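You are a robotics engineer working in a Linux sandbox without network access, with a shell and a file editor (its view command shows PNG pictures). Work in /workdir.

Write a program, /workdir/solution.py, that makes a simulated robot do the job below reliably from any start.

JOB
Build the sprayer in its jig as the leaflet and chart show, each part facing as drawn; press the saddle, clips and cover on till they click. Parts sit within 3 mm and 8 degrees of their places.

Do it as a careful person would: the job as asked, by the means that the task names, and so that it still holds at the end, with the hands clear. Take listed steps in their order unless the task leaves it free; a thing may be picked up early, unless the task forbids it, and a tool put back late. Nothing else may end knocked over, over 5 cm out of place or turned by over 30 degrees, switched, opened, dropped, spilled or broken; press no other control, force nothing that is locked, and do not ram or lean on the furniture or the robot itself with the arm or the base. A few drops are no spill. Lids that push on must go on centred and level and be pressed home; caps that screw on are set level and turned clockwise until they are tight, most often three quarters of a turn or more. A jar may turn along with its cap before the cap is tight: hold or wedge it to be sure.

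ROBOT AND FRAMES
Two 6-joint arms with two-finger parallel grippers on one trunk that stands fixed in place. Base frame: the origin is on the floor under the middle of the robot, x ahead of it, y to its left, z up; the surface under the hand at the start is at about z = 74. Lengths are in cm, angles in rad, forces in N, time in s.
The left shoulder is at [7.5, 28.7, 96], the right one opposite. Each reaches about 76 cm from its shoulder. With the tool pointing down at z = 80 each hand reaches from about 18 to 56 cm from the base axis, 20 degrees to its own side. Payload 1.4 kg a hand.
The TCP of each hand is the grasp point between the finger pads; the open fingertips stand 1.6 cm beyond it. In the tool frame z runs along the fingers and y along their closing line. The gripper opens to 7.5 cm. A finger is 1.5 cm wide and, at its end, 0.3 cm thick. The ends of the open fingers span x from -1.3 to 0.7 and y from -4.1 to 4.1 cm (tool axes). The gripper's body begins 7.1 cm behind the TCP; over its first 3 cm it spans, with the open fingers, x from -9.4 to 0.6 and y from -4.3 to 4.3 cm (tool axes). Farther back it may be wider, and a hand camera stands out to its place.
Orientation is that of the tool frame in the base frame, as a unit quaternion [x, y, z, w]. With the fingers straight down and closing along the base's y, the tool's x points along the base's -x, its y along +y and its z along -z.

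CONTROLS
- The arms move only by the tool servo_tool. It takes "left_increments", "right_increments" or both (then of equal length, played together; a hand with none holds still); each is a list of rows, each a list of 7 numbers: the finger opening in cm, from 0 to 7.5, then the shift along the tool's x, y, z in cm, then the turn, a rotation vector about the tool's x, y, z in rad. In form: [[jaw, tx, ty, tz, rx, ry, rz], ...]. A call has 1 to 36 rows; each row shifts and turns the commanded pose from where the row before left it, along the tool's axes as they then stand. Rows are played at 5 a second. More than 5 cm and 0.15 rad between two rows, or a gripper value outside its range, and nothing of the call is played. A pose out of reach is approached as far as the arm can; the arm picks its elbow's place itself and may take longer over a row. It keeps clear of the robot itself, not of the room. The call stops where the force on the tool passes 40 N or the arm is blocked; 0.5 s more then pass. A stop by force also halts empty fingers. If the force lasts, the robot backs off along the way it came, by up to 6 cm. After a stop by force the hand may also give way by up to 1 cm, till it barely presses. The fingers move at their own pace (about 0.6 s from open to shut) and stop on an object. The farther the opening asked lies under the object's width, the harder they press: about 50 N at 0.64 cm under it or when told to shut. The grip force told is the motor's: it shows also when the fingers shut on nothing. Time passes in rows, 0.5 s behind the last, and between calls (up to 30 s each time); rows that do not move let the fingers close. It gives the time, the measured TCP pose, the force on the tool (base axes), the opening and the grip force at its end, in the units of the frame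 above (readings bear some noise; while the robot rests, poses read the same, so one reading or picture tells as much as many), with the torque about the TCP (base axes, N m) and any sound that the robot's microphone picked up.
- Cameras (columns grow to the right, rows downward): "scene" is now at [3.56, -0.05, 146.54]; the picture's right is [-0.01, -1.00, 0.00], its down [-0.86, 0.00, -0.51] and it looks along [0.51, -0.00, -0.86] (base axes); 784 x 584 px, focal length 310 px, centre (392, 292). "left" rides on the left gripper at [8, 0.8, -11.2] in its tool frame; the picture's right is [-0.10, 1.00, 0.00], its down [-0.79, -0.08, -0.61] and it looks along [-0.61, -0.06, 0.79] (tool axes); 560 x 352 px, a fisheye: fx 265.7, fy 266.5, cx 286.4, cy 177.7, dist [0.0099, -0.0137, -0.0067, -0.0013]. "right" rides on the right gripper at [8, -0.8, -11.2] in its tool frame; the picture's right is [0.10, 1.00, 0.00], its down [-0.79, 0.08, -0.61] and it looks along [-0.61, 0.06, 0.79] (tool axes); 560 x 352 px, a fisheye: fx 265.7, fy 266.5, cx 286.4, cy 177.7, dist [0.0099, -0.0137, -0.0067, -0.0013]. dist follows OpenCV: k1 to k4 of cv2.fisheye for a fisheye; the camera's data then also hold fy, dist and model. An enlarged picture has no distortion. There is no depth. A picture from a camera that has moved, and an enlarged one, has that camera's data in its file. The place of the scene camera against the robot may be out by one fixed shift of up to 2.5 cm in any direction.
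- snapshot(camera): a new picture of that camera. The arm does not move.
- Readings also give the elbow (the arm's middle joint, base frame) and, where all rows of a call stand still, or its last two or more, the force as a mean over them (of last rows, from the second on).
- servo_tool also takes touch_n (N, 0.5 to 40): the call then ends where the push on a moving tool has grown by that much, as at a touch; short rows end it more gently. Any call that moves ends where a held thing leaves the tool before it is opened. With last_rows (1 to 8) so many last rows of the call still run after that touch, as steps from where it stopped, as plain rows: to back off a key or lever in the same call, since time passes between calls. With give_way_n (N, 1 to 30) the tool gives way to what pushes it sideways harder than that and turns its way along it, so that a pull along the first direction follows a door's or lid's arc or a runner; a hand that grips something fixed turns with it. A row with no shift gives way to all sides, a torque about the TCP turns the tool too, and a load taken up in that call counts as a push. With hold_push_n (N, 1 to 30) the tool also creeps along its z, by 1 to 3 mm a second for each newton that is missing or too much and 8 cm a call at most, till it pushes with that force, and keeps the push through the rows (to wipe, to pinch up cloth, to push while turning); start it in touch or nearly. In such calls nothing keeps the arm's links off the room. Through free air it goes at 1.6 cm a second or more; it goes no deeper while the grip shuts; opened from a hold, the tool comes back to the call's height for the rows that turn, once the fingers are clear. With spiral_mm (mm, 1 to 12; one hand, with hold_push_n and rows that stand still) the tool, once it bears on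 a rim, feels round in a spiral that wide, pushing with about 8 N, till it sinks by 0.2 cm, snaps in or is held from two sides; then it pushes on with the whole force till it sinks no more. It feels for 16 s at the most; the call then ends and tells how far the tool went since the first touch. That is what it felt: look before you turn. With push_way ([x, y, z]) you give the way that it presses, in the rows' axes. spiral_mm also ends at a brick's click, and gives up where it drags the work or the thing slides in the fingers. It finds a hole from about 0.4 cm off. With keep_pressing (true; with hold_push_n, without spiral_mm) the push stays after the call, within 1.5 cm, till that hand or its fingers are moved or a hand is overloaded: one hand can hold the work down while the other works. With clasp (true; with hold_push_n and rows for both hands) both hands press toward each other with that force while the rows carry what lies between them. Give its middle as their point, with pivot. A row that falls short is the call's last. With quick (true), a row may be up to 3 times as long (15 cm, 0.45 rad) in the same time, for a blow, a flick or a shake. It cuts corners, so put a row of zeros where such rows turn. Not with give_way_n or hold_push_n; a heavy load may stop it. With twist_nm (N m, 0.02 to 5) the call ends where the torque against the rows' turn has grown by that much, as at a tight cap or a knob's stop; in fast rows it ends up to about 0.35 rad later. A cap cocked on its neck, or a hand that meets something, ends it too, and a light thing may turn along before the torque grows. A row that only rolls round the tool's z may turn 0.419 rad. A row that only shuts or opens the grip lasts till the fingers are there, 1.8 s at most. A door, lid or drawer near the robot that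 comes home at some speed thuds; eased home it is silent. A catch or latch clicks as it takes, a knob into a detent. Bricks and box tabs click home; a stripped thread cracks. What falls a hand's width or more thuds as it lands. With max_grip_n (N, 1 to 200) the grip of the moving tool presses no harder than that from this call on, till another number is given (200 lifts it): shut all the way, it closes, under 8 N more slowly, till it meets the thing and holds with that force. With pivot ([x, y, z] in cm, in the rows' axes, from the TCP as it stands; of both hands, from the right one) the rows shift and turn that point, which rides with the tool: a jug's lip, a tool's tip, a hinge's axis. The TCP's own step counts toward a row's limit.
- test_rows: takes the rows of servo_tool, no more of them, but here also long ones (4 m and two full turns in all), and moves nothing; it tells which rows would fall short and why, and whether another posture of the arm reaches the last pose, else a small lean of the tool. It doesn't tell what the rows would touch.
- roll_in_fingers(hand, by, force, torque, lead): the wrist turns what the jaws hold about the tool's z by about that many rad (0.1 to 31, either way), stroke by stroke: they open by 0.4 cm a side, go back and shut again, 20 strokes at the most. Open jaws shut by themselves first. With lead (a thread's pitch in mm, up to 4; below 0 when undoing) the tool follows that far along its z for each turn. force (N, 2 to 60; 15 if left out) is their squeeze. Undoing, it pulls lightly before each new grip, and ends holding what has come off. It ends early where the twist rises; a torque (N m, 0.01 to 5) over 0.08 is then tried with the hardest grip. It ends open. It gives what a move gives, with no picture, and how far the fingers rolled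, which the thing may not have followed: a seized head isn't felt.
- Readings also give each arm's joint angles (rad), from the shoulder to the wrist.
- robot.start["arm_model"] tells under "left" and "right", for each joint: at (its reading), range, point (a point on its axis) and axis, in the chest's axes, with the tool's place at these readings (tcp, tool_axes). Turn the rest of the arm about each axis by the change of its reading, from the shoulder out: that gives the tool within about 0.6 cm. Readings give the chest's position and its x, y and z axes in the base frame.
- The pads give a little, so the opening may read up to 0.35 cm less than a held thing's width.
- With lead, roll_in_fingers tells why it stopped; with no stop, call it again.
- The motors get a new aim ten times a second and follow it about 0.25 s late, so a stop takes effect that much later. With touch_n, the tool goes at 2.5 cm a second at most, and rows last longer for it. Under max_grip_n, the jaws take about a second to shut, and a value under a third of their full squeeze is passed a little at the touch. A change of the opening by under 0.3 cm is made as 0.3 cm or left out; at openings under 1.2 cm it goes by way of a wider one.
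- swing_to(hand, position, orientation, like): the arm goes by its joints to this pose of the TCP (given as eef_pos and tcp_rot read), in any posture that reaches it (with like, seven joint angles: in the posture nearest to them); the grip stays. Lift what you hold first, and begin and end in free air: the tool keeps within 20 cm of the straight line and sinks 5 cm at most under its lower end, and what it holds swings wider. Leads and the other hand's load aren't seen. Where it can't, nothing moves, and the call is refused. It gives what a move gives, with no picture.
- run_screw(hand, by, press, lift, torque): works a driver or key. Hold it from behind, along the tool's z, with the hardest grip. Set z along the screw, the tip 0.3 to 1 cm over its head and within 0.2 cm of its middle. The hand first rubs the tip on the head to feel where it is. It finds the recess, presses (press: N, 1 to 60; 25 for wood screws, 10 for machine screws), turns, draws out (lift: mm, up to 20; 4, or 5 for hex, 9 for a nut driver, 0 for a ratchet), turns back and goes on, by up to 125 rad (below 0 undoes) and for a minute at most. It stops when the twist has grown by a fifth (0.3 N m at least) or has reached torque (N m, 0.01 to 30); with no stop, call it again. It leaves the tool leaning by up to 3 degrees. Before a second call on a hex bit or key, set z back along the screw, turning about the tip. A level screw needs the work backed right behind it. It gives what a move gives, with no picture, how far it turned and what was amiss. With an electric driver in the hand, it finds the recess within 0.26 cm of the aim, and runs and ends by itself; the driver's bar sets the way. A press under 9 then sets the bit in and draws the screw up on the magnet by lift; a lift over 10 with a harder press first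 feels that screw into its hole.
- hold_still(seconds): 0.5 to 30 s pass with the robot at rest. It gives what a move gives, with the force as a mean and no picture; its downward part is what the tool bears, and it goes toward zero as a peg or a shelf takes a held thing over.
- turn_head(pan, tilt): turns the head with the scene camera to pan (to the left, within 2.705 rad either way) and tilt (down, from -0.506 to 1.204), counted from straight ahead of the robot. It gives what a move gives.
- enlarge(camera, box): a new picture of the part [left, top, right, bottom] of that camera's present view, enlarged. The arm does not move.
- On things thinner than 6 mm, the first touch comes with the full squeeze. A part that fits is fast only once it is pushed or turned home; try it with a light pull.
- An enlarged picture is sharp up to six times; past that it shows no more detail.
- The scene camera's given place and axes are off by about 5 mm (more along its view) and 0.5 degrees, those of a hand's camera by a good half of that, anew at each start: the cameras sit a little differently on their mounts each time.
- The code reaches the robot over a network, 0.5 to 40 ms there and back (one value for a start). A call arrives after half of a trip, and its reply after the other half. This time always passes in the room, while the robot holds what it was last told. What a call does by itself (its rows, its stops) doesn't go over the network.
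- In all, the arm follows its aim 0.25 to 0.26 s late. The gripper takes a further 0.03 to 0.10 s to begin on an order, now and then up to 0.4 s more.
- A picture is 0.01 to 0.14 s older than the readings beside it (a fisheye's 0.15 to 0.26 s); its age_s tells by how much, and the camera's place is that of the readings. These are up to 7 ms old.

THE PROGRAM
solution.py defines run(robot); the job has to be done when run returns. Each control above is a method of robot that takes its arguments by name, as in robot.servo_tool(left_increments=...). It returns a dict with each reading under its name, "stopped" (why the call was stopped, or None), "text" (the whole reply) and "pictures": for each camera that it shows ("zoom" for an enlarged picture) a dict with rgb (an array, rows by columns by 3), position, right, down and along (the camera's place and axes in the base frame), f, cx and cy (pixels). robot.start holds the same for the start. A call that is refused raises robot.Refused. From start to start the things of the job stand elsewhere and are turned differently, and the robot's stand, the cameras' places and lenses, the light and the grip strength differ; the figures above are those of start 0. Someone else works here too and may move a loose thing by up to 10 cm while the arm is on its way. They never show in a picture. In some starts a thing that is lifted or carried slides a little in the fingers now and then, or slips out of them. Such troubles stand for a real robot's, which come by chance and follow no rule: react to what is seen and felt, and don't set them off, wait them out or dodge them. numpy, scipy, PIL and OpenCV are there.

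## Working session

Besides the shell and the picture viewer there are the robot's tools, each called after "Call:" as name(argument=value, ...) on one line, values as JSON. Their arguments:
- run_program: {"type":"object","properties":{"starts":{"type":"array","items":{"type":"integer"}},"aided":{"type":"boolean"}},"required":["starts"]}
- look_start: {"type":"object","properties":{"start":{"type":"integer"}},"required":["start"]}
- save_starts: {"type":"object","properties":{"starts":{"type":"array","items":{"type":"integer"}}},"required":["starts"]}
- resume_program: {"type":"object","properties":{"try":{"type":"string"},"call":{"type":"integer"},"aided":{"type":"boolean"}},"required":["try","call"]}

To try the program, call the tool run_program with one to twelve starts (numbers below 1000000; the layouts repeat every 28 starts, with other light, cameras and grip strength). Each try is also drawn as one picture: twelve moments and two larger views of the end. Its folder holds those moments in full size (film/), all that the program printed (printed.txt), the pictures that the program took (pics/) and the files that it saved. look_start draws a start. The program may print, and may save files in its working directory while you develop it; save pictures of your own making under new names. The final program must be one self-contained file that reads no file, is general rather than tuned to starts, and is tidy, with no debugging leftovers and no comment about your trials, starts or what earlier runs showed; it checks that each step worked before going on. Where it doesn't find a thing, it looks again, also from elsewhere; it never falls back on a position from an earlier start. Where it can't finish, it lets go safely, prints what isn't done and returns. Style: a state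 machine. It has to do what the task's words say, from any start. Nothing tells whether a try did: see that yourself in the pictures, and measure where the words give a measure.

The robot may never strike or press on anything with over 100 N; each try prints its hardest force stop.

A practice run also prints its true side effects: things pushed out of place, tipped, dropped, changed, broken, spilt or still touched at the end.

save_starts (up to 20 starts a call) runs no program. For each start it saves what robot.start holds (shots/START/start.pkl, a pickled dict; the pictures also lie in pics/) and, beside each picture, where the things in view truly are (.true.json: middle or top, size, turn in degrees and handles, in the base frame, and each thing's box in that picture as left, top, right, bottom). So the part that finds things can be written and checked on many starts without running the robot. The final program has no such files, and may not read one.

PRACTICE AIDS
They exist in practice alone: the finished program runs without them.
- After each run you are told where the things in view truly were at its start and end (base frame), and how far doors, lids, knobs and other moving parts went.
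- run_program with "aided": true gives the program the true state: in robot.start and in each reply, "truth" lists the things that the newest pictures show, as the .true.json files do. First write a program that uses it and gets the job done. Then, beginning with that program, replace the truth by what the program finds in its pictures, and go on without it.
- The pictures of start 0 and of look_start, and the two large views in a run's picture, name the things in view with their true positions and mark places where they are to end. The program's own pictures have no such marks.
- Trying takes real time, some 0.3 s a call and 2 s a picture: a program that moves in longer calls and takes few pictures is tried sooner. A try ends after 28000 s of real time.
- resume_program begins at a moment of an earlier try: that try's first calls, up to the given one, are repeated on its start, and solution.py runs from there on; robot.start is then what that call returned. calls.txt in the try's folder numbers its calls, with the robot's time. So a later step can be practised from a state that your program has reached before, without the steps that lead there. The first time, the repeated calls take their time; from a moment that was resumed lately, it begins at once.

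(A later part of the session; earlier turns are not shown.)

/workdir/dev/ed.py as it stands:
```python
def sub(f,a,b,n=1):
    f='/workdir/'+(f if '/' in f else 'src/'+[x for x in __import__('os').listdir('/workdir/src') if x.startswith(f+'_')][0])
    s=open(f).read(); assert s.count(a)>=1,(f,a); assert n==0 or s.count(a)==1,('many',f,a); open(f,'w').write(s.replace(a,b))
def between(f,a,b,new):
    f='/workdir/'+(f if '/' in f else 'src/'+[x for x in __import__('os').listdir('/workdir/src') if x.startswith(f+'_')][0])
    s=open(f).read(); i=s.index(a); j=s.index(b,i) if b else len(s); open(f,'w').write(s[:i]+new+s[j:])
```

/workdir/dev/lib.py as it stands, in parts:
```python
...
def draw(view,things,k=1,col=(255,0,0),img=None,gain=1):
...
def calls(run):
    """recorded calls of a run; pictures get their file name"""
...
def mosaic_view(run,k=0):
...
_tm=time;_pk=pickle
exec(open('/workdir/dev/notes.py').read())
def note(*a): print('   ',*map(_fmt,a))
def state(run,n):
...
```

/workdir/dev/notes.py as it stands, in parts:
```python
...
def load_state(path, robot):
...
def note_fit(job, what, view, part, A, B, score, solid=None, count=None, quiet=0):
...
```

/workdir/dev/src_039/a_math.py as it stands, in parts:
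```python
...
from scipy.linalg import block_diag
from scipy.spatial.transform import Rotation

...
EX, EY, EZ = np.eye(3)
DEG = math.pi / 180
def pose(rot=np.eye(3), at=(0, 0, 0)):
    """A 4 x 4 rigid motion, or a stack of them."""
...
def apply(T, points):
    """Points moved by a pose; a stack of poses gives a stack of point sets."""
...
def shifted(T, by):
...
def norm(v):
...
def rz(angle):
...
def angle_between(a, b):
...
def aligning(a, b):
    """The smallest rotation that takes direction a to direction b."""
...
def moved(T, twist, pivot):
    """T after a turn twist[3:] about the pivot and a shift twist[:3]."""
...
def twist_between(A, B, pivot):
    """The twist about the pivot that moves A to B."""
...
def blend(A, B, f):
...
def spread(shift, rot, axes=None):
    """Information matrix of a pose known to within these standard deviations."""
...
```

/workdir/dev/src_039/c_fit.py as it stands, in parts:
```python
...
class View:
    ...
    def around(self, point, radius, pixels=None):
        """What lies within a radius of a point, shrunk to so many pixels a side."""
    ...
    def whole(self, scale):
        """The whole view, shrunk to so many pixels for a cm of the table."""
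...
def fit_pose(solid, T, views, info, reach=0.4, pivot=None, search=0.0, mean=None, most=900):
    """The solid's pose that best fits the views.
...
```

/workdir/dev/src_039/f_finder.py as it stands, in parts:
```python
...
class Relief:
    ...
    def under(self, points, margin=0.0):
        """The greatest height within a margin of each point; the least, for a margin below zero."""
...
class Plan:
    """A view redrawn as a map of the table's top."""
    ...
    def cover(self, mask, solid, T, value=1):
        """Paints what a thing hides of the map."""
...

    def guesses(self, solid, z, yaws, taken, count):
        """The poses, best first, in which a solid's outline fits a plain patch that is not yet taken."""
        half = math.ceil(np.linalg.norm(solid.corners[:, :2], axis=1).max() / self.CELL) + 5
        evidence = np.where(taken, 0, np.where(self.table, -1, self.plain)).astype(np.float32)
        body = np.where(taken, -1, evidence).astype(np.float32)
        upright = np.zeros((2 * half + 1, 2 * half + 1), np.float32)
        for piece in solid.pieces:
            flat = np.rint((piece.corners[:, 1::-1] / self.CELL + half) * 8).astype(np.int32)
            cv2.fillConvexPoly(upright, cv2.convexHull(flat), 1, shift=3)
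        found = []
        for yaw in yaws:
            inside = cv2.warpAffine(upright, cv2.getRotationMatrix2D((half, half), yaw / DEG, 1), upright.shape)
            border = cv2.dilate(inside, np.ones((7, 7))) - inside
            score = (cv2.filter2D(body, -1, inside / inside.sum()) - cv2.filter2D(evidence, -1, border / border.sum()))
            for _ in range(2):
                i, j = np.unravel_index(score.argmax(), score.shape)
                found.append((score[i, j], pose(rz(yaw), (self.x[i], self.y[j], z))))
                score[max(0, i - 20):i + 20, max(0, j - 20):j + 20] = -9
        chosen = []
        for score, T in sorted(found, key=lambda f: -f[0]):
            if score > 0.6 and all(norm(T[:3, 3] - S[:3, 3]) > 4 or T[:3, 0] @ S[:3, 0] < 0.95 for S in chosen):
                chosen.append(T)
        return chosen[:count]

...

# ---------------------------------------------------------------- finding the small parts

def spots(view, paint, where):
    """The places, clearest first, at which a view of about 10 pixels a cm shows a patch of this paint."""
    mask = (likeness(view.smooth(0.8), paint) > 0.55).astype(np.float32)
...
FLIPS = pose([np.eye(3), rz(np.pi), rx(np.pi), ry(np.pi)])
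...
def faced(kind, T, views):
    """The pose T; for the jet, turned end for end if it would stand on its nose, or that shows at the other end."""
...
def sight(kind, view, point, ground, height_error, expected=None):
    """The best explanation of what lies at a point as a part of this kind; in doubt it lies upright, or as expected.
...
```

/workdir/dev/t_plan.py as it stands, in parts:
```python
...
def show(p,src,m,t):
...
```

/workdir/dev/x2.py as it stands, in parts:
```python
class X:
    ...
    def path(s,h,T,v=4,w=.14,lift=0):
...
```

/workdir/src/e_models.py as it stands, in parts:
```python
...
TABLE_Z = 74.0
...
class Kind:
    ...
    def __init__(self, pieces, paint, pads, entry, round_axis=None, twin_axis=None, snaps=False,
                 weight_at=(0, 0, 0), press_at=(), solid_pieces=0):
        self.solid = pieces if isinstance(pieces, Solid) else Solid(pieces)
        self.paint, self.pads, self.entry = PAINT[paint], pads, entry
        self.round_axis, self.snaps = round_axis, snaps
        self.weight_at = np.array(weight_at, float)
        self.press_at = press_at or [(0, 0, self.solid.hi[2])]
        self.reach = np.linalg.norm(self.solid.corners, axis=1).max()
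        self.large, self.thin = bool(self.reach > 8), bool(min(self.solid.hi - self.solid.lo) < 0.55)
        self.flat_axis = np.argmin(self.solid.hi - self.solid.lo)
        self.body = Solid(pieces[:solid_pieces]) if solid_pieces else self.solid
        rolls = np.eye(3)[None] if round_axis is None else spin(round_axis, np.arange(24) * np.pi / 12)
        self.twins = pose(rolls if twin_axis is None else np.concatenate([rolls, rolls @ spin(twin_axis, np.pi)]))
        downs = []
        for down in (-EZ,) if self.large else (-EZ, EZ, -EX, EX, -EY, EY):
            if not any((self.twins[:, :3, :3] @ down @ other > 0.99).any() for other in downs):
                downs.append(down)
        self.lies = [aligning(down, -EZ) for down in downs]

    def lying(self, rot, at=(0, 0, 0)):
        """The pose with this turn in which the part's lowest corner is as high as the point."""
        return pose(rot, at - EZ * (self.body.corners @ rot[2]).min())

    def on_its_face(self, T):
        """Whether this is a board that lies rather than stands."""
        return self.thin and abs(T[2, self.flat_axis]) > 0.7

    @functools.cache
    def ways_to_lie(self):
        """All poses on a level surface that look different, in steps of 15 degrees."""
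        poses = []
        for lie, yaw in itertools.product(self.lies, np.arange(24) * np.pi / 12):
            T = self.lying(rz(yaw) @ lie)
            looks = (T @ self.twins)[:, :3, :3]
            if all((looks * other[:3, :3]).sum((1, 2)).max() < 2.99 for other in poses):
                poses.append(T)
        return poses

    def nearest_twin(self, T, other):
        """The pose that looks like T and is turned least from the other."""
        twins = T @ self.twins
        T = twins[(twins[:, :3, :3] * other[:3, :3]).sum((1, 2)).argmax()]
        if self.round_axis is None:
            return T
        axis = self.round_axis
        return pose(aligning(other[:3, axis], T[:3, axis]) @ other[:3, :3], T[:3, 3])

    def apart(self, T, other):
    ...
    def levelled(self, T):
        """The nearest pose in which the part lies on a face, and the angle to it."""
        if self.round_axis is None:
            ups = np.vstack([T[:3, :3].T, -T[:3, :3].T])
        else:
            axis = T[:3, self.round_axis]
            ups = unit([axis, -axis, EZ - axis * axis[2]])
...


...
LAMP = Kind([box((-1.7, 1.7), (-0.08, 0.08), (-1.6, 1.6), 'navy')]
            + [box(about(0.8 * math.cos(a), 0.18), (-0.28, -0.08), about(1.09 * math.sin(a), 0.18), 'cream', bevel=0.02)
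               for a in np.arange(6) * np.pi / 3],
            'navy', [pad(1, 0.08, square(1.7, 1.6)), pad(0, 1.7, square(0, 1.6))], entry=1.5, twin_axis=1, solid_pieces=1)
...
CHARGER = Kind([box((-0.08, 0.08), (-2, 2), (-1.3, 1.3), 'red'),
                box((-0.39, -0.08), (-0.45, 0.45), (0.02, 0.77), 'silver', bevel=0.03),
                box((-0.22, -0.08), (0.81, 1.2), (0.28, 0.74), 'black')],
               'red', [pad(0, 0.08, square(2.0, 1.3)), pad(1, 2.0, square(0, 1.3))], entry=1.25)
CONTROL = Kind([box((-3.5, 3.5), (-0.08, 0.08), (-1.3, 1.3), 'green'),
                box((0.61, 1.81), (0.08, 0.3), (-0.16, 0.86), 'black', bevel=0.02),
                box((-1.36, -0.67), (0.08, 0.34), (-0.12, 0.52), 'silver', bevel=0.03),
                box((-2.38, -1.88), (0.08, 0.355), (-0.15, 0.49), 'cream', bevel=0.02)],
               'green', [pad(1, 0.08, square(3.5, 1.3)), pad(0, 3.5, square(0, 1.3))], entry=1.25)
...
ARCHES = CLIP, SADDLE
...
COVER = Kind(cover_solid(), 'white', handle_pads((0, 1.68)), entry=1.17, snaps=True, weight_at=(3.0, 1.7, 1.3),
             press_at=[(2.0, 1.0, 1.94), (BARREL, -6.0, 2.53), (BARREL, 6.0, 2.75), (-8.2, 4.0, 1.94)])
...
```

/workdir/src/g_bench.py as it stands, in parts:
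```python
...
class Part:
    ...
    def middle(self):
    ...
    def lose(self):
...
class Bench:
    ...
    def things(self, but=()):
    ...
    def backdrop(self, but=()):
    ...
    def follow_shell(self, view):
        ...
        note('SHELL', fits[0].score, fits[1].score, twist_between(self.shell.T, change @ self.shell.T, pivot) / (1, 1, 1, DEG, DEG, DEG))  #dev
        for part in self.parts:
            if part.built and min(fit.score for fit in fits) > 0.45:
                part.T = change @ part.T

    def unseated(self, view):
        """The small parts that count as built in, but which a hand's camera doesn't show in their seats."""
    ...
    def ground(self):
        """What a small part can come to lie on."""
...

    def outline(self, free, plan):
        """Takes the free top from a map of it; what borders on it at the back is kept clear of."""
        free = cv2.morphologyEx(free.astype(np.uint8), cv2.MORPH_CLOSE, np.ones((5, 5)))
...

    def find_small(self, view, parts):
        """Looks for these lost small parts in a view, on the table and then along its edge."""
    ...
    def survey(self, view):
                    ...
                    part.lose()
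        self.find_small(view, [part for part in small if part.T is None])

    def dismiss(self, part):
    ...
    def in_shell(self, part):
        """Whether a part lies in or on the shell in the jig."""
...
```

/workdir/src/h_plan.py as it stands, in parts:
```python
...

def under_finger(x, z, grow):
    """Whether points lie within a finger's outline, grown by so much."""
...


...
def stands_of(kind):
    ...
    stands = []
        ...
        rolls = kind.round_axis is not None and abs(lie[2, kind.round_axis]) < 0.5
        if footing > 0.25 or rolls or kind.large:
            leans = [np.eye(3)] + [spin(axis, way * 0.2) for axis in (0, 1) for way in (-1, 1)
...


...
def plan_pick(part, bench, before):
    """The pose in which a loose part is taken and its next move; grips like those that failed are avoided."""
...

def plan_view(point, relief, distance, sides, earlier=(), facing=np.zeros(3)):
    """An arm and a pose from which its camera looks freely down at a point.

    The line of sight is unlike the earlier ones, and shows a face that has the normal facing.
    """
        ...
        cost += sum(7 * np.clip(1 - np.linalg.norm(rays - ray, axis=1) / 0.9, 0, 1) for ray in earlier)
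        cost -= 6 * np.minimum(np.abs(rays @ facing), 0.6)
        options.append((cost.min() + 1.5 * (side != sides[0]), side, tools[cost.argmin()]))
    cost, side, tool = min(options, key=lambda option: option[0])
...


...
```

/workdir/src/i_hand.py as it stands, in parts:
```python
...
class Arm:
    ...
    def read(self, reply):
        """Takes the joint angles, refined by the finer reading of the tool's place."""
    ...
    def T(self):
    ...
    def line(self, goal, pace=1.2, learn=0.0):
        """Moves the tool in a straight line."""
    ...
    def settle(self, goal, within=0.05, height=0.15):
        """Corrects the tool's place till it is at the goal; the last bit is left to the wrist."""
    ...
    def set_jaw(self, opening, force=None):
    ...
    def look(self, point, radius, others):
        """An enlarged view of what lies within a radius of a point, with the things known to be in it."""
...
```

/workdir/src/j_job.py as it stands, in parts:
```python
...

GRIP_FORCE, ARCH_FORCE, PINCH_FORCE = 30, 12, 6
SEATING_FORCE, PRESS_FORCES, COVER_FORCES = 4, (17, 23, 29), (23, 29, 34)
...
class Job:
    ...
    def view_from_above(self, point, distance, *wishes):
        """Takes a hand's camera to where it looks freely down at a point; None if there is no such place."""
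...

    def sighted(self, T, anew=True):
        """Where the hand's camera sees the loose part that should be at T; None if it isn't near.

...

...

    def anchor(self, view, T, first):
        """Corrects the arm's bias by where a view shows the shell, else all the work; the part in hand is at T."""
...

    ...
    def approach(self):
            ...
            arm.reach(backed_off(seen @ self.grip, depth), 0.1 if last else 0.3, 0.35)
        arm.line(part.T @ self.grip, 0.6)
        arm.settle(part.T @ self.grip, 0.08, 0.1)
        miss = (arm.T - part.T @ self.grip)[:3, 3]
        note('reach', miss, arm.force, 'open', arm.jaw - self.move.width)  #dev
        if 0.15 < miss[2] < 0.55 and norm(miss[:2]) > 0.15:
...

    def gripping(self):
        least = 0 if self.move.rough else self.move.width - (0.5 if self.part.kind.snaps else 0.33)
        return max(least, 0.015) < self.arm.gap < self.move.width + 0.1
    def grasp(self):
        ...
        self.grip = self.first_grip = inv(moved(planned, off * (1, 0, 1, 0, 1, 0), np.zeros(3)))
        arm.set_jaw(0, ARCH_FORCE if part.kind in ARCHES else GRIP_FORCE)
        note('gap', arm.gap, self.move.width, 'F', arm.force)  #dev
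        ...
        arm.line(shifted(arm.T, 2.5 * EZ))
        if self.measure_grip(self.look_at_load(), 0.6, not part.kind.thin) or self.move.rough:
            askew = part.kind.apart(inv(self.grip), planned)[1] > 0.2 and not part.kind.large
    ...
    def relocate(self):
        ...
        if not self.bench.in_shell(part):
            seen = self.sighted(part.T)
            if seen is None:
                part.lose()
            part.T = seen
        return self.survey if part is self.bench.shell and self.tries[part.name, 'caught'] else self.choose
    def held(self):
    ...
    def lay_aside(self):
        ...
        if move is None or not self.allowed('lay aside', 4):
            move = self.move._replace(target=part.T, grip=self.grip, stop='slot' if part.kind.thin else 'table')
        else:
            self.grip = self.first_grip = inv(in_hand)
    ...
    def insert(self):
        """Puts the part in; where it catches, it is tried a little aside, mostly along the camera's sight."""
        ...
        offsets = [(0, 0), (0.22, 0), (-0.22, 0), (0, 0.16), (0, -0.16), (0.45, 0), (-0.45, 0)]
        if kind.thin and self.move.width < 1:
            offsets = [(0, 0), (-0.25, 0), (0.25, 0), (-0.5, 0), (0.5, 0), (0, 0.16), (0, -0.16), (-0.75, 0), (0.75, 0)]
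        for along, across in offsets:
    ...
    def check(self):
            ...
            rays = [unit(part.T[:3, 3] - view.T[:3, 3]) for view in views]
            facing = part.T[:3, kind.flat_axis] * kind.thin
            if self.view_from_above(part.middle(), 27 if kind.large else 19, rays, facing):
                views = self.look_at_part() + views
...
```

```bash
cd /workdir; cp -r src dev/src_040; cat > /tmp/e1.py <<'EOF'
import sys; sys.path.insert(0,'/workdir/dev')
from ed import *
sub('a',"from scipy.spatial.transform import Rotation","from scipy.spatial import ConvexHull\nfrom scipy.spatial.transform import Rotation")
between('e',"        downs = []\n","    def lying(","""        self.front = self.thin * np.sign(self.solid.middle) * np.eye(3)[self.flat_axis]
        self.faces = np.array([self.tipped(down) if self.thin else down for down in (-EZ, EZ, -EX, EX, -EY, EY)])
        downs = []
        for down in self.faces[:1] if self.large else self.faces:
            if not any((self.twins[:, :3, :3] @ down @ other > 0.99).any() for other in downs):
                downs.append(down)
        self.lies = [aligning(down, -EZ) for down in downs]

    def tipped(self, down):
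        \"\"\"The way down for a board that is laid with this side down, and tips over what stands on it.\"\"\"
        planes = ConvexHull(self.body.corners).equations
        return planes[np.where(planes[:, :3] @ down > 0.95, planes[:, 3], -np.inf).argmax(), :3]

""")
sub('e',"            ups = np.vstack([T[:3, :3].T, -T[:3, :3].T])\n","            ups = -self.faces @ T[:3, :3].T\n")
sub('e',"""        \"\"\"Whether this is a board that lies rather than stands.\"\"\"
        return self.thin and abs(T[2, self.flat_axis]) > 0.7
""","""        \"\"\"Whether this is a board that lies rather than stands.\"\"\"
        return abs(T[2, :3] @ self.front) > 0.7
""")
sub('h',"if footing > 0.25 or rolls or kind.large:","if footing > 0.25 or rolls or kind.large or kind.on_its_face(rest):")
sub('h',"earlier=(), facing=np.zeros(3)):","earlier=(), faces=np.zeros((1, 3))):")
sub('h',"and shows a face that has the normal facing.","and shows one of the faces that have these normals.")
sub('h',"        cost -= 6 * np.minimum(np.abs(rays @ facing), 0.6)\n","        cost -= 6 * np.clip(-rays @ faces.T, 0, 0.6).max(1)\n")
sub('j',"""            facing = part.T[:3, kind.flat_axis] * kind.thin
            if self.view_from_above(part.middle(), 27 if kind.large else 19, rays, facing):""","""            if self.view_from_above(part.middle(), 27 if kind.large else 19, rays, np.outer((1, -1), part.T[:3, :3] @ kind.front)):""")
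between('j',"    def sighted(self","    def anchor(","""    def sighted(self, T, anew=True, flips=FLIPS[:1]):
        \"\"\"Where the hand's camera sees the loose part that should be at T; None if it isn't near.

        Anew, and where the view allows it, every way in which the part might lie there is considered.
        For a board that stands, these flips are.
        \"\"\"
        part, arm, bench = self.part, self.arm, self.bench
        kind, others = part.kind, bench.backdrop([part])
        if kind.large:
            view = arm.look(blend(arm.T, T, 0.5)[:3, 3], 13, others)
        else:
            view = arm.look(T[:3, 3], 2 * kind.reach + 1.5, others)
        if part.measured:
            return T if self.anchor(view, T, anew) else None
        standing, leaning = kind.thin and not kind.on_its_face(T), kind.levelled(T)[1] > 0.05
        if anew and not (kind.large or standing or part.confirmed) and view.T[2, 2] < -0.4:
            quality, seen = sight(kind, view, T[:3, 3], bench.ground(), 0.15, T)
        else:
            doubt, tilt = 0.6 if anew else 0.2, 0.01 + 0.03 * leaning if kind.large else 0.02
            info = spread((doubt, doubt, doubt / 2.5), (tilt, tilt, 0.04 if kind.thin or kind.large else 0.1))
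            if standing and leaning:
                info = spread((doubt, doubt, doubt / 2.5), 0.03 + 0.15 * np.eye(3)[1 - kind.flat_axis], T)
            fits = [fit_pose(part.solid, T @ flip, [view], info, 0.35, search=1.6 * doubt) for flip in flips]
            fit = fits[np.argmax([bias * fit.count * (fit.score - 0.35) for bias, fit in zip((1.3, 1.1, 1, 1), fits)])]
            quality, seen = fit.score - 0.2, fit.T
        note_fit(self, 'sight', view, part, T, seen, quality)  #dev
        return kind.nearest_twin(faced(kind, seen, [view]), T) if quality > 0.18 else None

    def sighted_from_above(self):
        \"\"\"Like sighted, from a free view; a board is looked at from the front, which tells which way up it is.\"\"\"
        part, kind = self.part, self.part.kind
        part.confirmed = False
        if self.view_from_above(part.middle(), 27 if kind.large else 19, (), kind.front[None] @ part.T[:3, :3].T):
            return self.sighted(part.T, True, FLIPS[:4 if kind.thin else 1])

""")
sub('j',"""        arm.line(part.T @ self.grip, 0.6)
        arm.settle(part.T @ self.grip, 0.08, 0.1)
        miss = (arm.T - part.T @ self.grip)[:3, 3]
""","""        tool, bearing = part.T @ self.grip, 0.35 * EZ * (self.by_edges() and part.kind.on_its_face(part.T))
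        arm.line(shifted(tool, bearing), 0.6)
        arm.settle(shifted(tool, bearing), 0.08, 0.1)
        if bearing.any():
            arm.line(shifted(tool, -bearing), 0.3)
        miss = (arm.T - tool)[:3, 3]
""")
sub('j',"""    def gripping(self):
""","""    def by_edges(self):
        return self.part.kind.thin and self.move.width > 1

    def gripping(self):
""")
sub('j',"arm.set_jaw(0, ARCH_FORCE if part.kind in ARCHES else GRIP_FORCE)","arm.set_jaw(0, LIGHT_FORCE if part.kind in ARCHES or self.by_edges() else GRIP_FORCE)")
sub('j',"GRIP_FORCE, ARCH_FORCE, PINCH_FORCE","GRIP_FORCE, LIGHT_FORCE, PINCH_FORCE")
sub('j',"0.6, not part.kind.thin) or self.move.rough:","0.6, self.by_edges() or not part.kind.thin) or self.move.rough:")
sub('j',"        if kind.thin and self.move.width < 1:\n","        if kind.thin and not self.by_edges():\n")
sub('j',"""            move = self.move._replace(target=part.T, grip=self.grip, stop='slot' if part.kind.thin else 'table')
""","""            stood = part.kind.thin and not part.kind.on_its_face(part.T)
            move = self.move._replace(target=part.T, grip=self.grip, stop='slot' if stood else 'table')
""")
sub('j',"""            seen = self.sighted(part.T)
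            if seen is None:
                part.lose()
""","""            seen = self.sighted_from_above() if self.by_edges() else self.sighted(part.T)
            if seen is None:
                part.lose()
""")
EOF
python3 /tmp/e1.py; cat src/b_solid.py | sed -n 1,75p; cat dev/t_flat.py
```

```text
# ---------------------------------------------------------------- solids

PAINTS = ['any', 'grey', 'silver', 'white', 'cream', 'black', 'red', 'orange', 'brass', 'yellow',
          'green', 'teal', 'blue', 'navy', 'purple', 'table', 'hand', 'olive']
PAINT = {name: i for i, name in enumerate(PAINTS)}


class Piece:
    """A convex solid between two rings of corners; its edges are rounded by bevel."""

    def __init__(self, ring0, ring1, paint, bevel=0.0, sharp=True):
        a, b = np.asarray(ring0, float), np.asarray(ring1, float)
        n = len(a)
        self.corners = np.vstack([a, b])
        self.paint, self.bevel, self.sharp = PAINT[paint], bevel, sharp
        self.middle = self.corners.mean(0)
        self.radius = np.linalg.norm(self.corners - self.middle, axis=1).max()
        i = np.arange(n)
        j = (i + 1) % n
        caps = [np.cross(r - r.mean(0), r[j] - r.mean(0)).sum(0) for r in (a, b)]
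        normals = unit(np.vstack([np.cross(b[j] - a, b - a[j]), caps]))
        on_face = np.vstack([(a + a[j] + b + b[j]) / 4, a.mean(0), b.mean(0)])
        normals *= np.sign(((on_face - self.middle) * normals).sum(1))[:, None]
        self.normals, self.offsets = normals, (on_face * normals).sum(1)
        self.ends = np.r_[np.c_[i, j], np.c_[i, j] + n, np.c_[i, i + n]]
        self.faces = np.r_[np.c_[i, np.full(n, n)], np.c_[i, np.full(n, n + 1)], np.c_[i, (i - 1) % n]]

    def placed(self, T):
        return Piece(*np.split(apply(T, self.corners), 2), PAINTS[self.paint], self.bevel, self.sharp)


def ring(outline, axis, level):
    outline = np.asarray(outline, float)
    return np.insert(outline, axis, level, axis=1)


def prism(outline, axis, lo, hi, paint, bevel=0.0, sharp=True):
    """The outline, given in the two other coordinates, drawn out along an axis."""
    return Piece(ring(outline, axis, lo), ring(outline, axis, hi), paint, bevel, sharp)


def rectangle(u, v):
    return [(u[0], v[0]), (u[1], v[0]), (u[1], v[1]), (u[0], v[1])]


def box(x, y, z, paint, bevel=0.0, sharp=True):
    return prism(rectangle(x, y), 2, z[0], z[1], paint, bevel, sharp)


def circle(radius, at=(0, 0), sides=24):
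    a = (np.arange(sides) + 0.5) * 2 * np.pi / sides
    return np.c_[np.cos(a), np.sin(a)] * radius * (1 + 3.3 / sides ** 2) + at


def rod(radius, axis, lo, hi, paint, at=(0, 0), bevel=0.0, sides=24):
    return prism(circle(radius, at, sides), axis, lo, hi, paint, bevel)


def about(middle, half):
    return middle - half, middle + half


class Solid:
    """A rigid set of convex pieces."""

    def __init__(self, pieces):
        self.pieces = pieces
        self.corners = np.vstack([p.corners for p in pieces])
        self.lo, self.hi = self.corners.min(0), self.corners.max(0)
        self.middle = (self.lo + self.hi) / 2
        self.radius = np.linalg.norm(self.corners - self.middle, axis=1).max()
        self.middles = np.array([p.middle for p in pieces])
        self.radii = np.array([p.radius for p in pieces])
        self.paints = np.array([p.paint for p in pieces])
        self.piece_lo = np.array([p.corners.min(0) for p in pieces])
from t_plan import *
rng=np.random.default_rng(int(sys.argv[1]))
for run,n in (('039_start65',324),('039_start67',400)):
 b=state(run,n).bench
 for i in (6,9,10):
  p=b.parts[i];k=p.kind;T0=p.T;was=p.built;p.built=False;p.failures=[]
  if not was:
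    t=time.time();src,m=plan_pick(p,b,());show(p,src,m,time.time()-t)
  rel=b.relief([p]);done=0
  while done<4:
    at=np.r_[rng.uniform(35,62),rng.uniform(-35,35),74];at[2]=rel.under(at,k.reach)
    if at[2]-rel.under(at,-k.reach)>.1 or at[2]>75.1: continue
    lie=[l for l in k.lies if abs(l[2,k.flat_axis])>.9][rng.integers(2)]
    p.T=k.lying(rz(rng.uniform(0,7))@lie,at);done+=1
    for step in range(3):
        t=time.time();src,m=plan_pick(p,b,());print('  '+'  '*step,end='');show(p,src,m,time.time()-t)
        if m is None or m.stop=='seat': break
        p.T=m.target
  p.T=T0;p.built=was
```

```bash
cd /workdir/dev; grep -n "STOPPED\|survey" ../runs/034_start35/log.txt | tail -12; ls ../runs/034_start35/ov | grep survey; cat > /tmp/t1.py <<'EOF'
import sys; sys.path.insert(0,'/workdir/dev')
from lib import *
L=calls('034_start35'); n=sum(c[0]=='snapshot' for c in L); print(n)
v,tr=mosaic_view('034_start35',n-1)
print([x for x in tr if 'cover' in x['name']])
c=v.around(np.array([52,-4,78.]),26)
cv2.imwrite('/tmp/a.png',draw(c,[])[...,::-1])
for k in (CHARGER,CONTROL,LAMP): print(k.front,k.faces,len(k.lies))
EOF
python3 /tmp/t1.py; grep -l "left the tool" ../runs/03[3-9]*/log.txt | while read f; do grep -B40 "STOPPED.*left the tool" $f | grep -E "^[0-9]+ t=|STOPPED" | grep -B1 STOPPED | grep -v "^--" | cut -c1-70 | paste - - | sed "s|^|$(basename $(dirname $f)) |"; done
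```

```text
5:41 t=78 real=87 survey 
6:    survey: jig [50.67 6.31] boards [1, -1] missing []
41:    STOPPED Stopped('stopped in row 10 (left hand): the held thing left the tool; the commanded pose is now the measured one') gap 0.00 [0.00 -0.90 0.50]
45:    survey: jig [50.67 6.31] boards [1, -1] missing []
516:    STOPPED Stopped('stopped in row 22 (right hand): the held thing left the tool; the commanded pose is now the measured one') gap 0.00 [-0.70 0.20 0.30]
520:    survey: jig [50.67 6.31] boards [1, -1] missing []
888:    STOPPED Stopped('stopped in row 21 (right hand): the held thing left the tool; the commanded pose is now the measured one') gap 0.00 [0.60 0.80 -0.70]
893:    survey: jig [50.67 6.31] boards [1, -1] missing ['vented cover']
896:    survey: jig [50.67 6.31] boards [1, -1] missing ['vented cover']
899:    survey: jig [50.67 6.31] boards [1, -1] missing ['vented cover']
00051_survey.jpg
00101_survey.jpg
00640_survey.jpg
01106_survey.jpg
01115_survey.jpg
01124_survey.jpg
7
[{'name': 'vented cover', 'centre': [58.3, -4.8, 79.7], 'size': [22.2, 18.5, 2.7], 'yaw': -15.0, 'tilt': 12, 'foot_top_z': [75.9, 83.6]}]
[-1.  0.  0.] [[-0.    -0.    -1.   ]
 [-0.    -0.     1.   ]
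 [-0.974 -0.    -0.229]
 [ 1.     0.     0.   ]
 [ 0.    -1.     0.   ]
 [-0.     1.    -0.   ]] 6
[0. 1. 0.] [[-0.    -0.    -1.   ]
 [-0.     0.     1.   ]
 [-1.    -0.     0.   ]
 [ 1.    -0.    -0.   ]
 [ 0.    -1.     0.   ]
 [ 0.016  1.    -0.   ]] 6
[ 0. -1.  0.] [[-0. -0. -1.]
 [ 0.  0.  1.]
 [-1.  0.  0.]
 [ 1.  0.  0.]
 [ 0. -1.  0.]
 [ 0.  1.  0.]] 4
034_start35 88 t=169 real=315 carry lower shell	    STOPPED Stopped('stopped in row 10 (left hand): the held thing lef
034_start35 627 t=946 real=1280 carry far cell clip	    STOPPED Stopped('stopped in row 22 (right hand): the held thing le
034_start35 1092 t=1613 real=2147 carry vented cover	    STOPPED Stopped('stopped in row 21 (right hand): the held thing le
034_start43 86 t=164 real=334 grasp lower shell	    STOPPED Stopped('stopped in row 6 (left hand): the held thing left
034_start43 596 t=882 real=1198 press control board	    STOPPED Stopped('stopped in row 4 (right hand): the held thing lef
035_start26 878 t=1268 real=1650 grasp vented cover	    STOPPED Stopped('stopped in row 6 (right hand): the held thing lef
036_start51 848 t=1216 real=1261 carry motor saddle	    STOPPED Stopped('stopped in row 5 (right hand): the held thing lef
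036_start53 561 t=860 real=911 carry battery cell	    STOPPED Stopped('stopped in row 5 (right hand): the held thing lef
```

View /tmp/a.png

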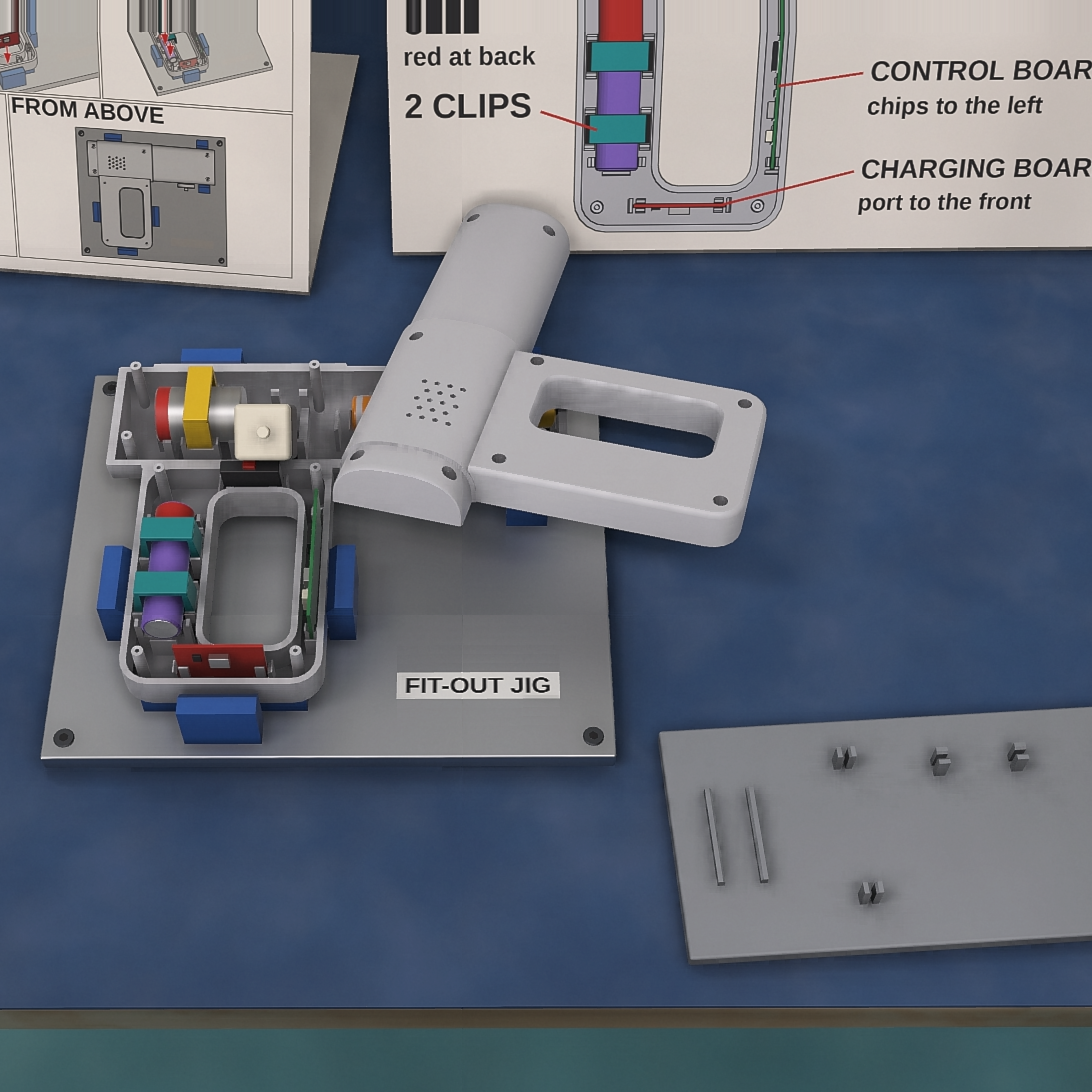

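```bash
cd /workdir; cat > /tmp/e2.py <<'EOF'
import sys; sys.path.insert(0,'/workdir/dev')
from ed import *
sub('a',"from scipy.spatial import ConvexHull\n","from scipy.optimize import linprog\nfrom scipy.spatial import ConvexHull\n")
between('h',"@functools.cache\ndef skin_points","def under_finger","")
s=open('/workdir/src/b_solid.py').read()
open('/workdir/src/b_solid.py','w').write(s.rstrip('\n')+'''


@functools.cache
def skin_points(solid):
    """Points along all edges of a solid."""
    step = 0.5 if solid.radius > 8 else 0.25
    counts = 2 + (np.linalg.norm(solid.edges[:, 1] - solid.edges[:, 0], axis=1) / step).astype(int)
    points = np.vstack([np.linspace(a, b, n) for (a, b), n in zip(solid.edges, counts)])
    return points[np.unique(np.rint(1.5 * points / step), axis=0, return_index=True)[1]]


''')
sub('f',"""

# ---------------------------------------------------------------- finding the small parts
""","""

def rested(kind, T, ground):
    \"\"\"The pose that a large part takes when it is let down from T and tips over what it meets.\"\"\"
    for _ in range(2):
        points, weight = apply(T, skin_points(kind.solid)[::5]), apply(T, kind.weight_at)
        x, y, _ = (points - weight).T
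        lift, roll, pitch = linprog((1, 0, 0), np.c_[-np.ones(len(x)), -y, x], points[:, 2] - ground.under(points),
                                    bounds=[(None, None), (-0.12, 0.12), (-0.12, 0.12)]).x
        T = moved(T, np.r_[0, 0, lift, roll, pitch, 0], weight)
    return T


def find_fallen(kind, T, view, ground):
    \"\"\"The best fit of a large part that has fallen from T and may lean on other things.\"\"\"
    view, info = view.around(T[:3, 3], 26), spread((2, 2, 0.7), 0.12)
    small, T = view.whole(10), pose(aligning(T[:3, 2], EZ) @ T[:3, :3], T[:3, 3])
    starts = [moved(T, np.r_[x, y, 0, 0, 0, yaw * DEG], apply(T, kind.weight_at))
              for x, y, yaw in itertools.product((-5, 0, 5), (-5, 0, 5), range(-40, 41, 10))]
    fits = [fit_pose(kind.solid, rested(kind, start, ground), [small], info, 1.2, search=3.0, most=200) for start in starts]
    for count, turn_by, picture in ((4, 0.15, small), (2, 0.06, view)):
        fits = sorted(fits, key=lambda fit: -fit.score)[:count]
        starts = [moved(fit.T, np.r_[0, 0, 0, turn_by * axis], fit.T[:3, 3]) for fit in fits for axis in np.r_[np.eye(3), -np.eye(3)]]
        fits += [fit_pose(kind.solid, start, [picture], info, 0.8, search=1.0, most=350) for start in starts]
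    return max(fits[count:], key=lambda fit: fit.score)


# ---------------------------------------------------------------- finding the small parts
""")
EOF
python3 /tmp/e2.py; sed -n 886,894p runs/034_start35/log.txt; cat > /tmp/t1.py <<'EOF'
import sys; sys.path.insert(0,'/workdir/dev')
from lib import *
v,tr=mosaic_view('034_start35',6)
fs=sorted(glob.glob('/workdir/runs/034_start35/states/*'));print(fs[-5:])
for f in fs[-7:]:
    job,st,_=load_state(f,None);print(f[-9:],st,job.holding)
    if st=='recover': break
b=job.bench;T=job.held();print(T)
p=job.part;p.T=None
v.T=b.jig@b.scene_camera;v.others=b.backdrop()
t=time.time();f=find_fallen(COVER,T,v,b.ground());print(time.time()-t,f.score,f.count,apply(f.T,COVER.solid.middle),angle_between(f.T[:3,2],EZ)/DEG,twist_between(T,f.T,T[:3,3]))
c=v.around(np.array([56,-4,78.]),20)
cv2.imwrite('/tmp/a.png',draw(c,[(COVER.solid,f.T)])[...,::-1])
EOF
python3 /tmp/t1.py
```

```text
1092 t=1613 real=2147 carry vented cover
    REPLY 1618.20 stopped in row 21 (right hand): the held thing left the tool; the commanded pose is now the measured one [] ['stopped in row 21 (right hand): the held thing left the tool; the commanded pose is now the measured one']
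    STOPPED Stopped('stopped in row 21 (right hand): the held thing left the tool; the commanded pose is now the measured one') gap 0.00 [0.60 0.80 -0.70]
1093 t=1618 real=2155 recover vented cover
1095 t=1622 real=2157 choose vented cover
1095 t=1622 real=2157 search vented cover
    TRAVEL MISS [-0.02 0.02 1.05]
    survey: jig [50.67 6.31] boards [1, -1] missing ['vented cover']
1106 t=1627 real=2173 choose vented cover
['/workdir/runs/034_start35/states/01093.pkl', '/workdir/runs/034_start35/states/01095.pkl', '/workdir/runs/034_start35/states/01106.pkl', '/workdir/runs/034_start35/states/01115.pkl', '/workdir/runs/034_start35/states/01124.pkl']
01091.pkl lay_aside True
01092.pkl carry True
01093.pkl recover True
[[  0.674  -0.73    0.113  58.939]
 [  0.731   0.638  -0.243 -22.848]
 [  0.105   0.246   0.963  74.181]
 [  0.      0.      0.      1.   ]]
17.15449833869934 0.20477123733208905 286.1497459490786 [ 49.134 -11.79   77.011] 19.945379423163413 [-9.587 11.474  1.537  0.079 -0.029 -0.837]
```

View /tmp/a.png

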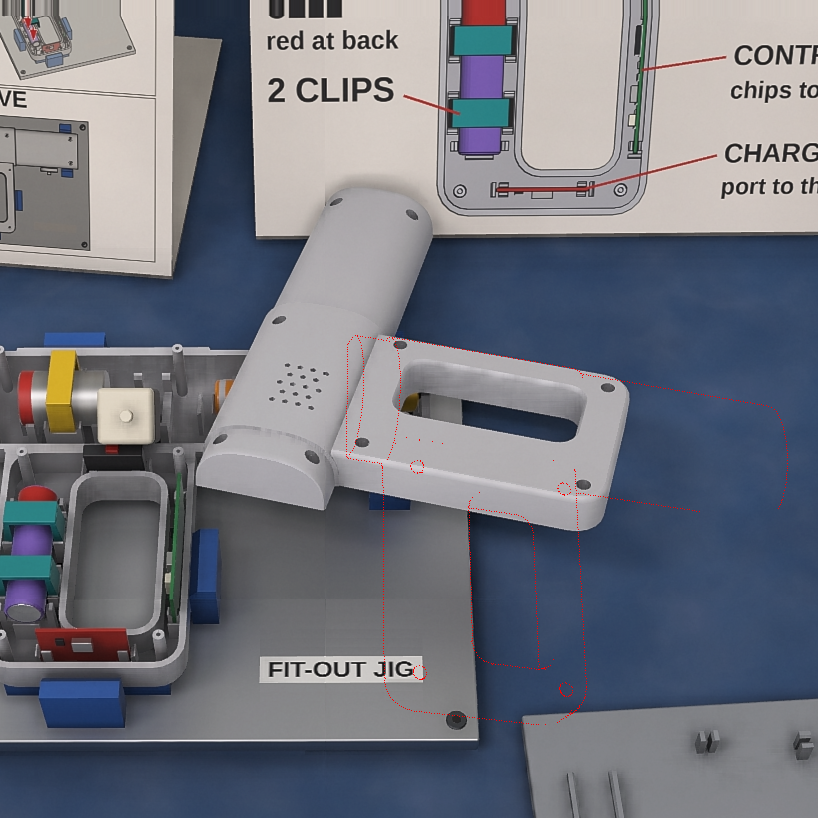

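```bash
cd /workdir; cat > /tmp/e2.py <<'EOF'
import sys; sys.path.insert(0,'/workdir/dev')
from ed import *
sub('f','''    def guesses(self, solid, z, yaws, taken, count):
        """The poses, best first, in which a solid's outline fits a plain patch that is not yet taken."""
''','''    def guesses(self, solid, z, yaws, taken, count, fallen=False):
        """The poses, best first, in which a solid's outline fits a plain patch; only a fallen one lies on what is taken."""
''')
sub('f',"        body = np.where(taken, -1, evidence).astype(np.float32)\n","        body = np.where(taken, 0.3 if fallen else -1, evidence).astype(np.float32)\n")
sub('f',"            if score > 0.6 and all(","            if (fallen or score > 0.6) and all(")
between('f',"def find_fallen","# ---------------------------------------------------------------- finding the small",'''def find_fallen(kind, starts, view, ground):
    """The best fit, near one of these level poses, of a large part that may lean on other things."""
    small, info = view.whole(10), spread((2, 2, 0.7), 0.12)
    fits = [fit_pose(kind.solid, rested(kind, T, ground), [small], info, 1.2, search=6.0, most=200) for T in starts]
    for count, angle, picture in ((6, 0.15, small), (3, 0.1, small), (1, 0.05, view)):
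        best = [fit.T for fit in sorted(fits, key=lambda fit: -fit.score)[:count]]
        fits = [fit_pose(kind.solid, moved(T, np.r_[0, 0, 0, angle * axis], T[:3, 3]), [picture], info, 0.8, search=1.5, most=300)
                for T in best for axis in np.r_[np.eye(3), -np.eye(3), np.zeros((1, 3))]]
    return max(fits, key=lambda fit: fit.score)


''')
sub('g','''    def outline(self, free, plan):
''','''    def find_fallen(self, view, part):
        """Looks for a large part that doesn't lie flat on the table: where it juts out over it, and on the jig."""
        plan, yaws = Plan(view, TABLE_Z + 4), np.arange(0, 360, 10) * DEG
        taken = (self.top < 0).astype(np.uint8)
        for solid, T in self.things():
            plan.cover(taken, solid, T)
        view.others = self.backdrop()
        starts = plan.guesses(part.solid, plan.level, yaws, taken, 20, True) + list(self.jig @ pose(rz(yaws)))
        fit = find_fallen(part.kind, starts, view, self.ground())
        note('FALLEN', fit.score, fit.T[:3, 3], angle_between(fit.T[:3, 2], EZ) / DEG)  #dev
        part.T = fit.T if fit.score > 0.5 else None

    def outline(self, free, plan):
''')
sub('g','''        self.find_small(view, [part for part in small if part.T is None])
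''','''        for part in self.parts:
            if part.kind.large and part.T is None:
                self.find_fallen(view, part)
        self.find_small(view, [part for part in small if part.T is None])
''')
EOF
python3 /tmp/e2.py; cat > /tmp/t1.py <<'EOF'
import sys; sys.path.insert(0,'/workdir/dev')
from lib import *
v,tr=mosaic_view('034_start35',6)
job=state('034_start35',1093)
b=job.bench
p=job.part;p.T=None
v.T=b.jig@b.scene_camera;v.others=b.backdrop()
t=time.time();b.find_fallen(v,p);print(time.time()-t)
c=v.around(np.array([56,-4,78.]),20)
cv2.imwrite('/tmp/a.png',draw(c,[(COVER.solid,p.T)])[...,::-1])
from t_plan import show
t=time.time();src,m=plan_pick(p,b,());show(p,src,m,time.time()-t);print(b.in_shell(p))
EOF
python3 /tmp/t1.py
```

```text
    FALLEN 0.87 [57.59 -5.63 78.80] 11.90
20.50072979927063
  vented cover   [58. -6.] R w1.5 c 4.9 | t44 az  86 r12 sl 3.1 | t45 az  -1 r 0 sl 8.1 | seat 0.6s
True
```

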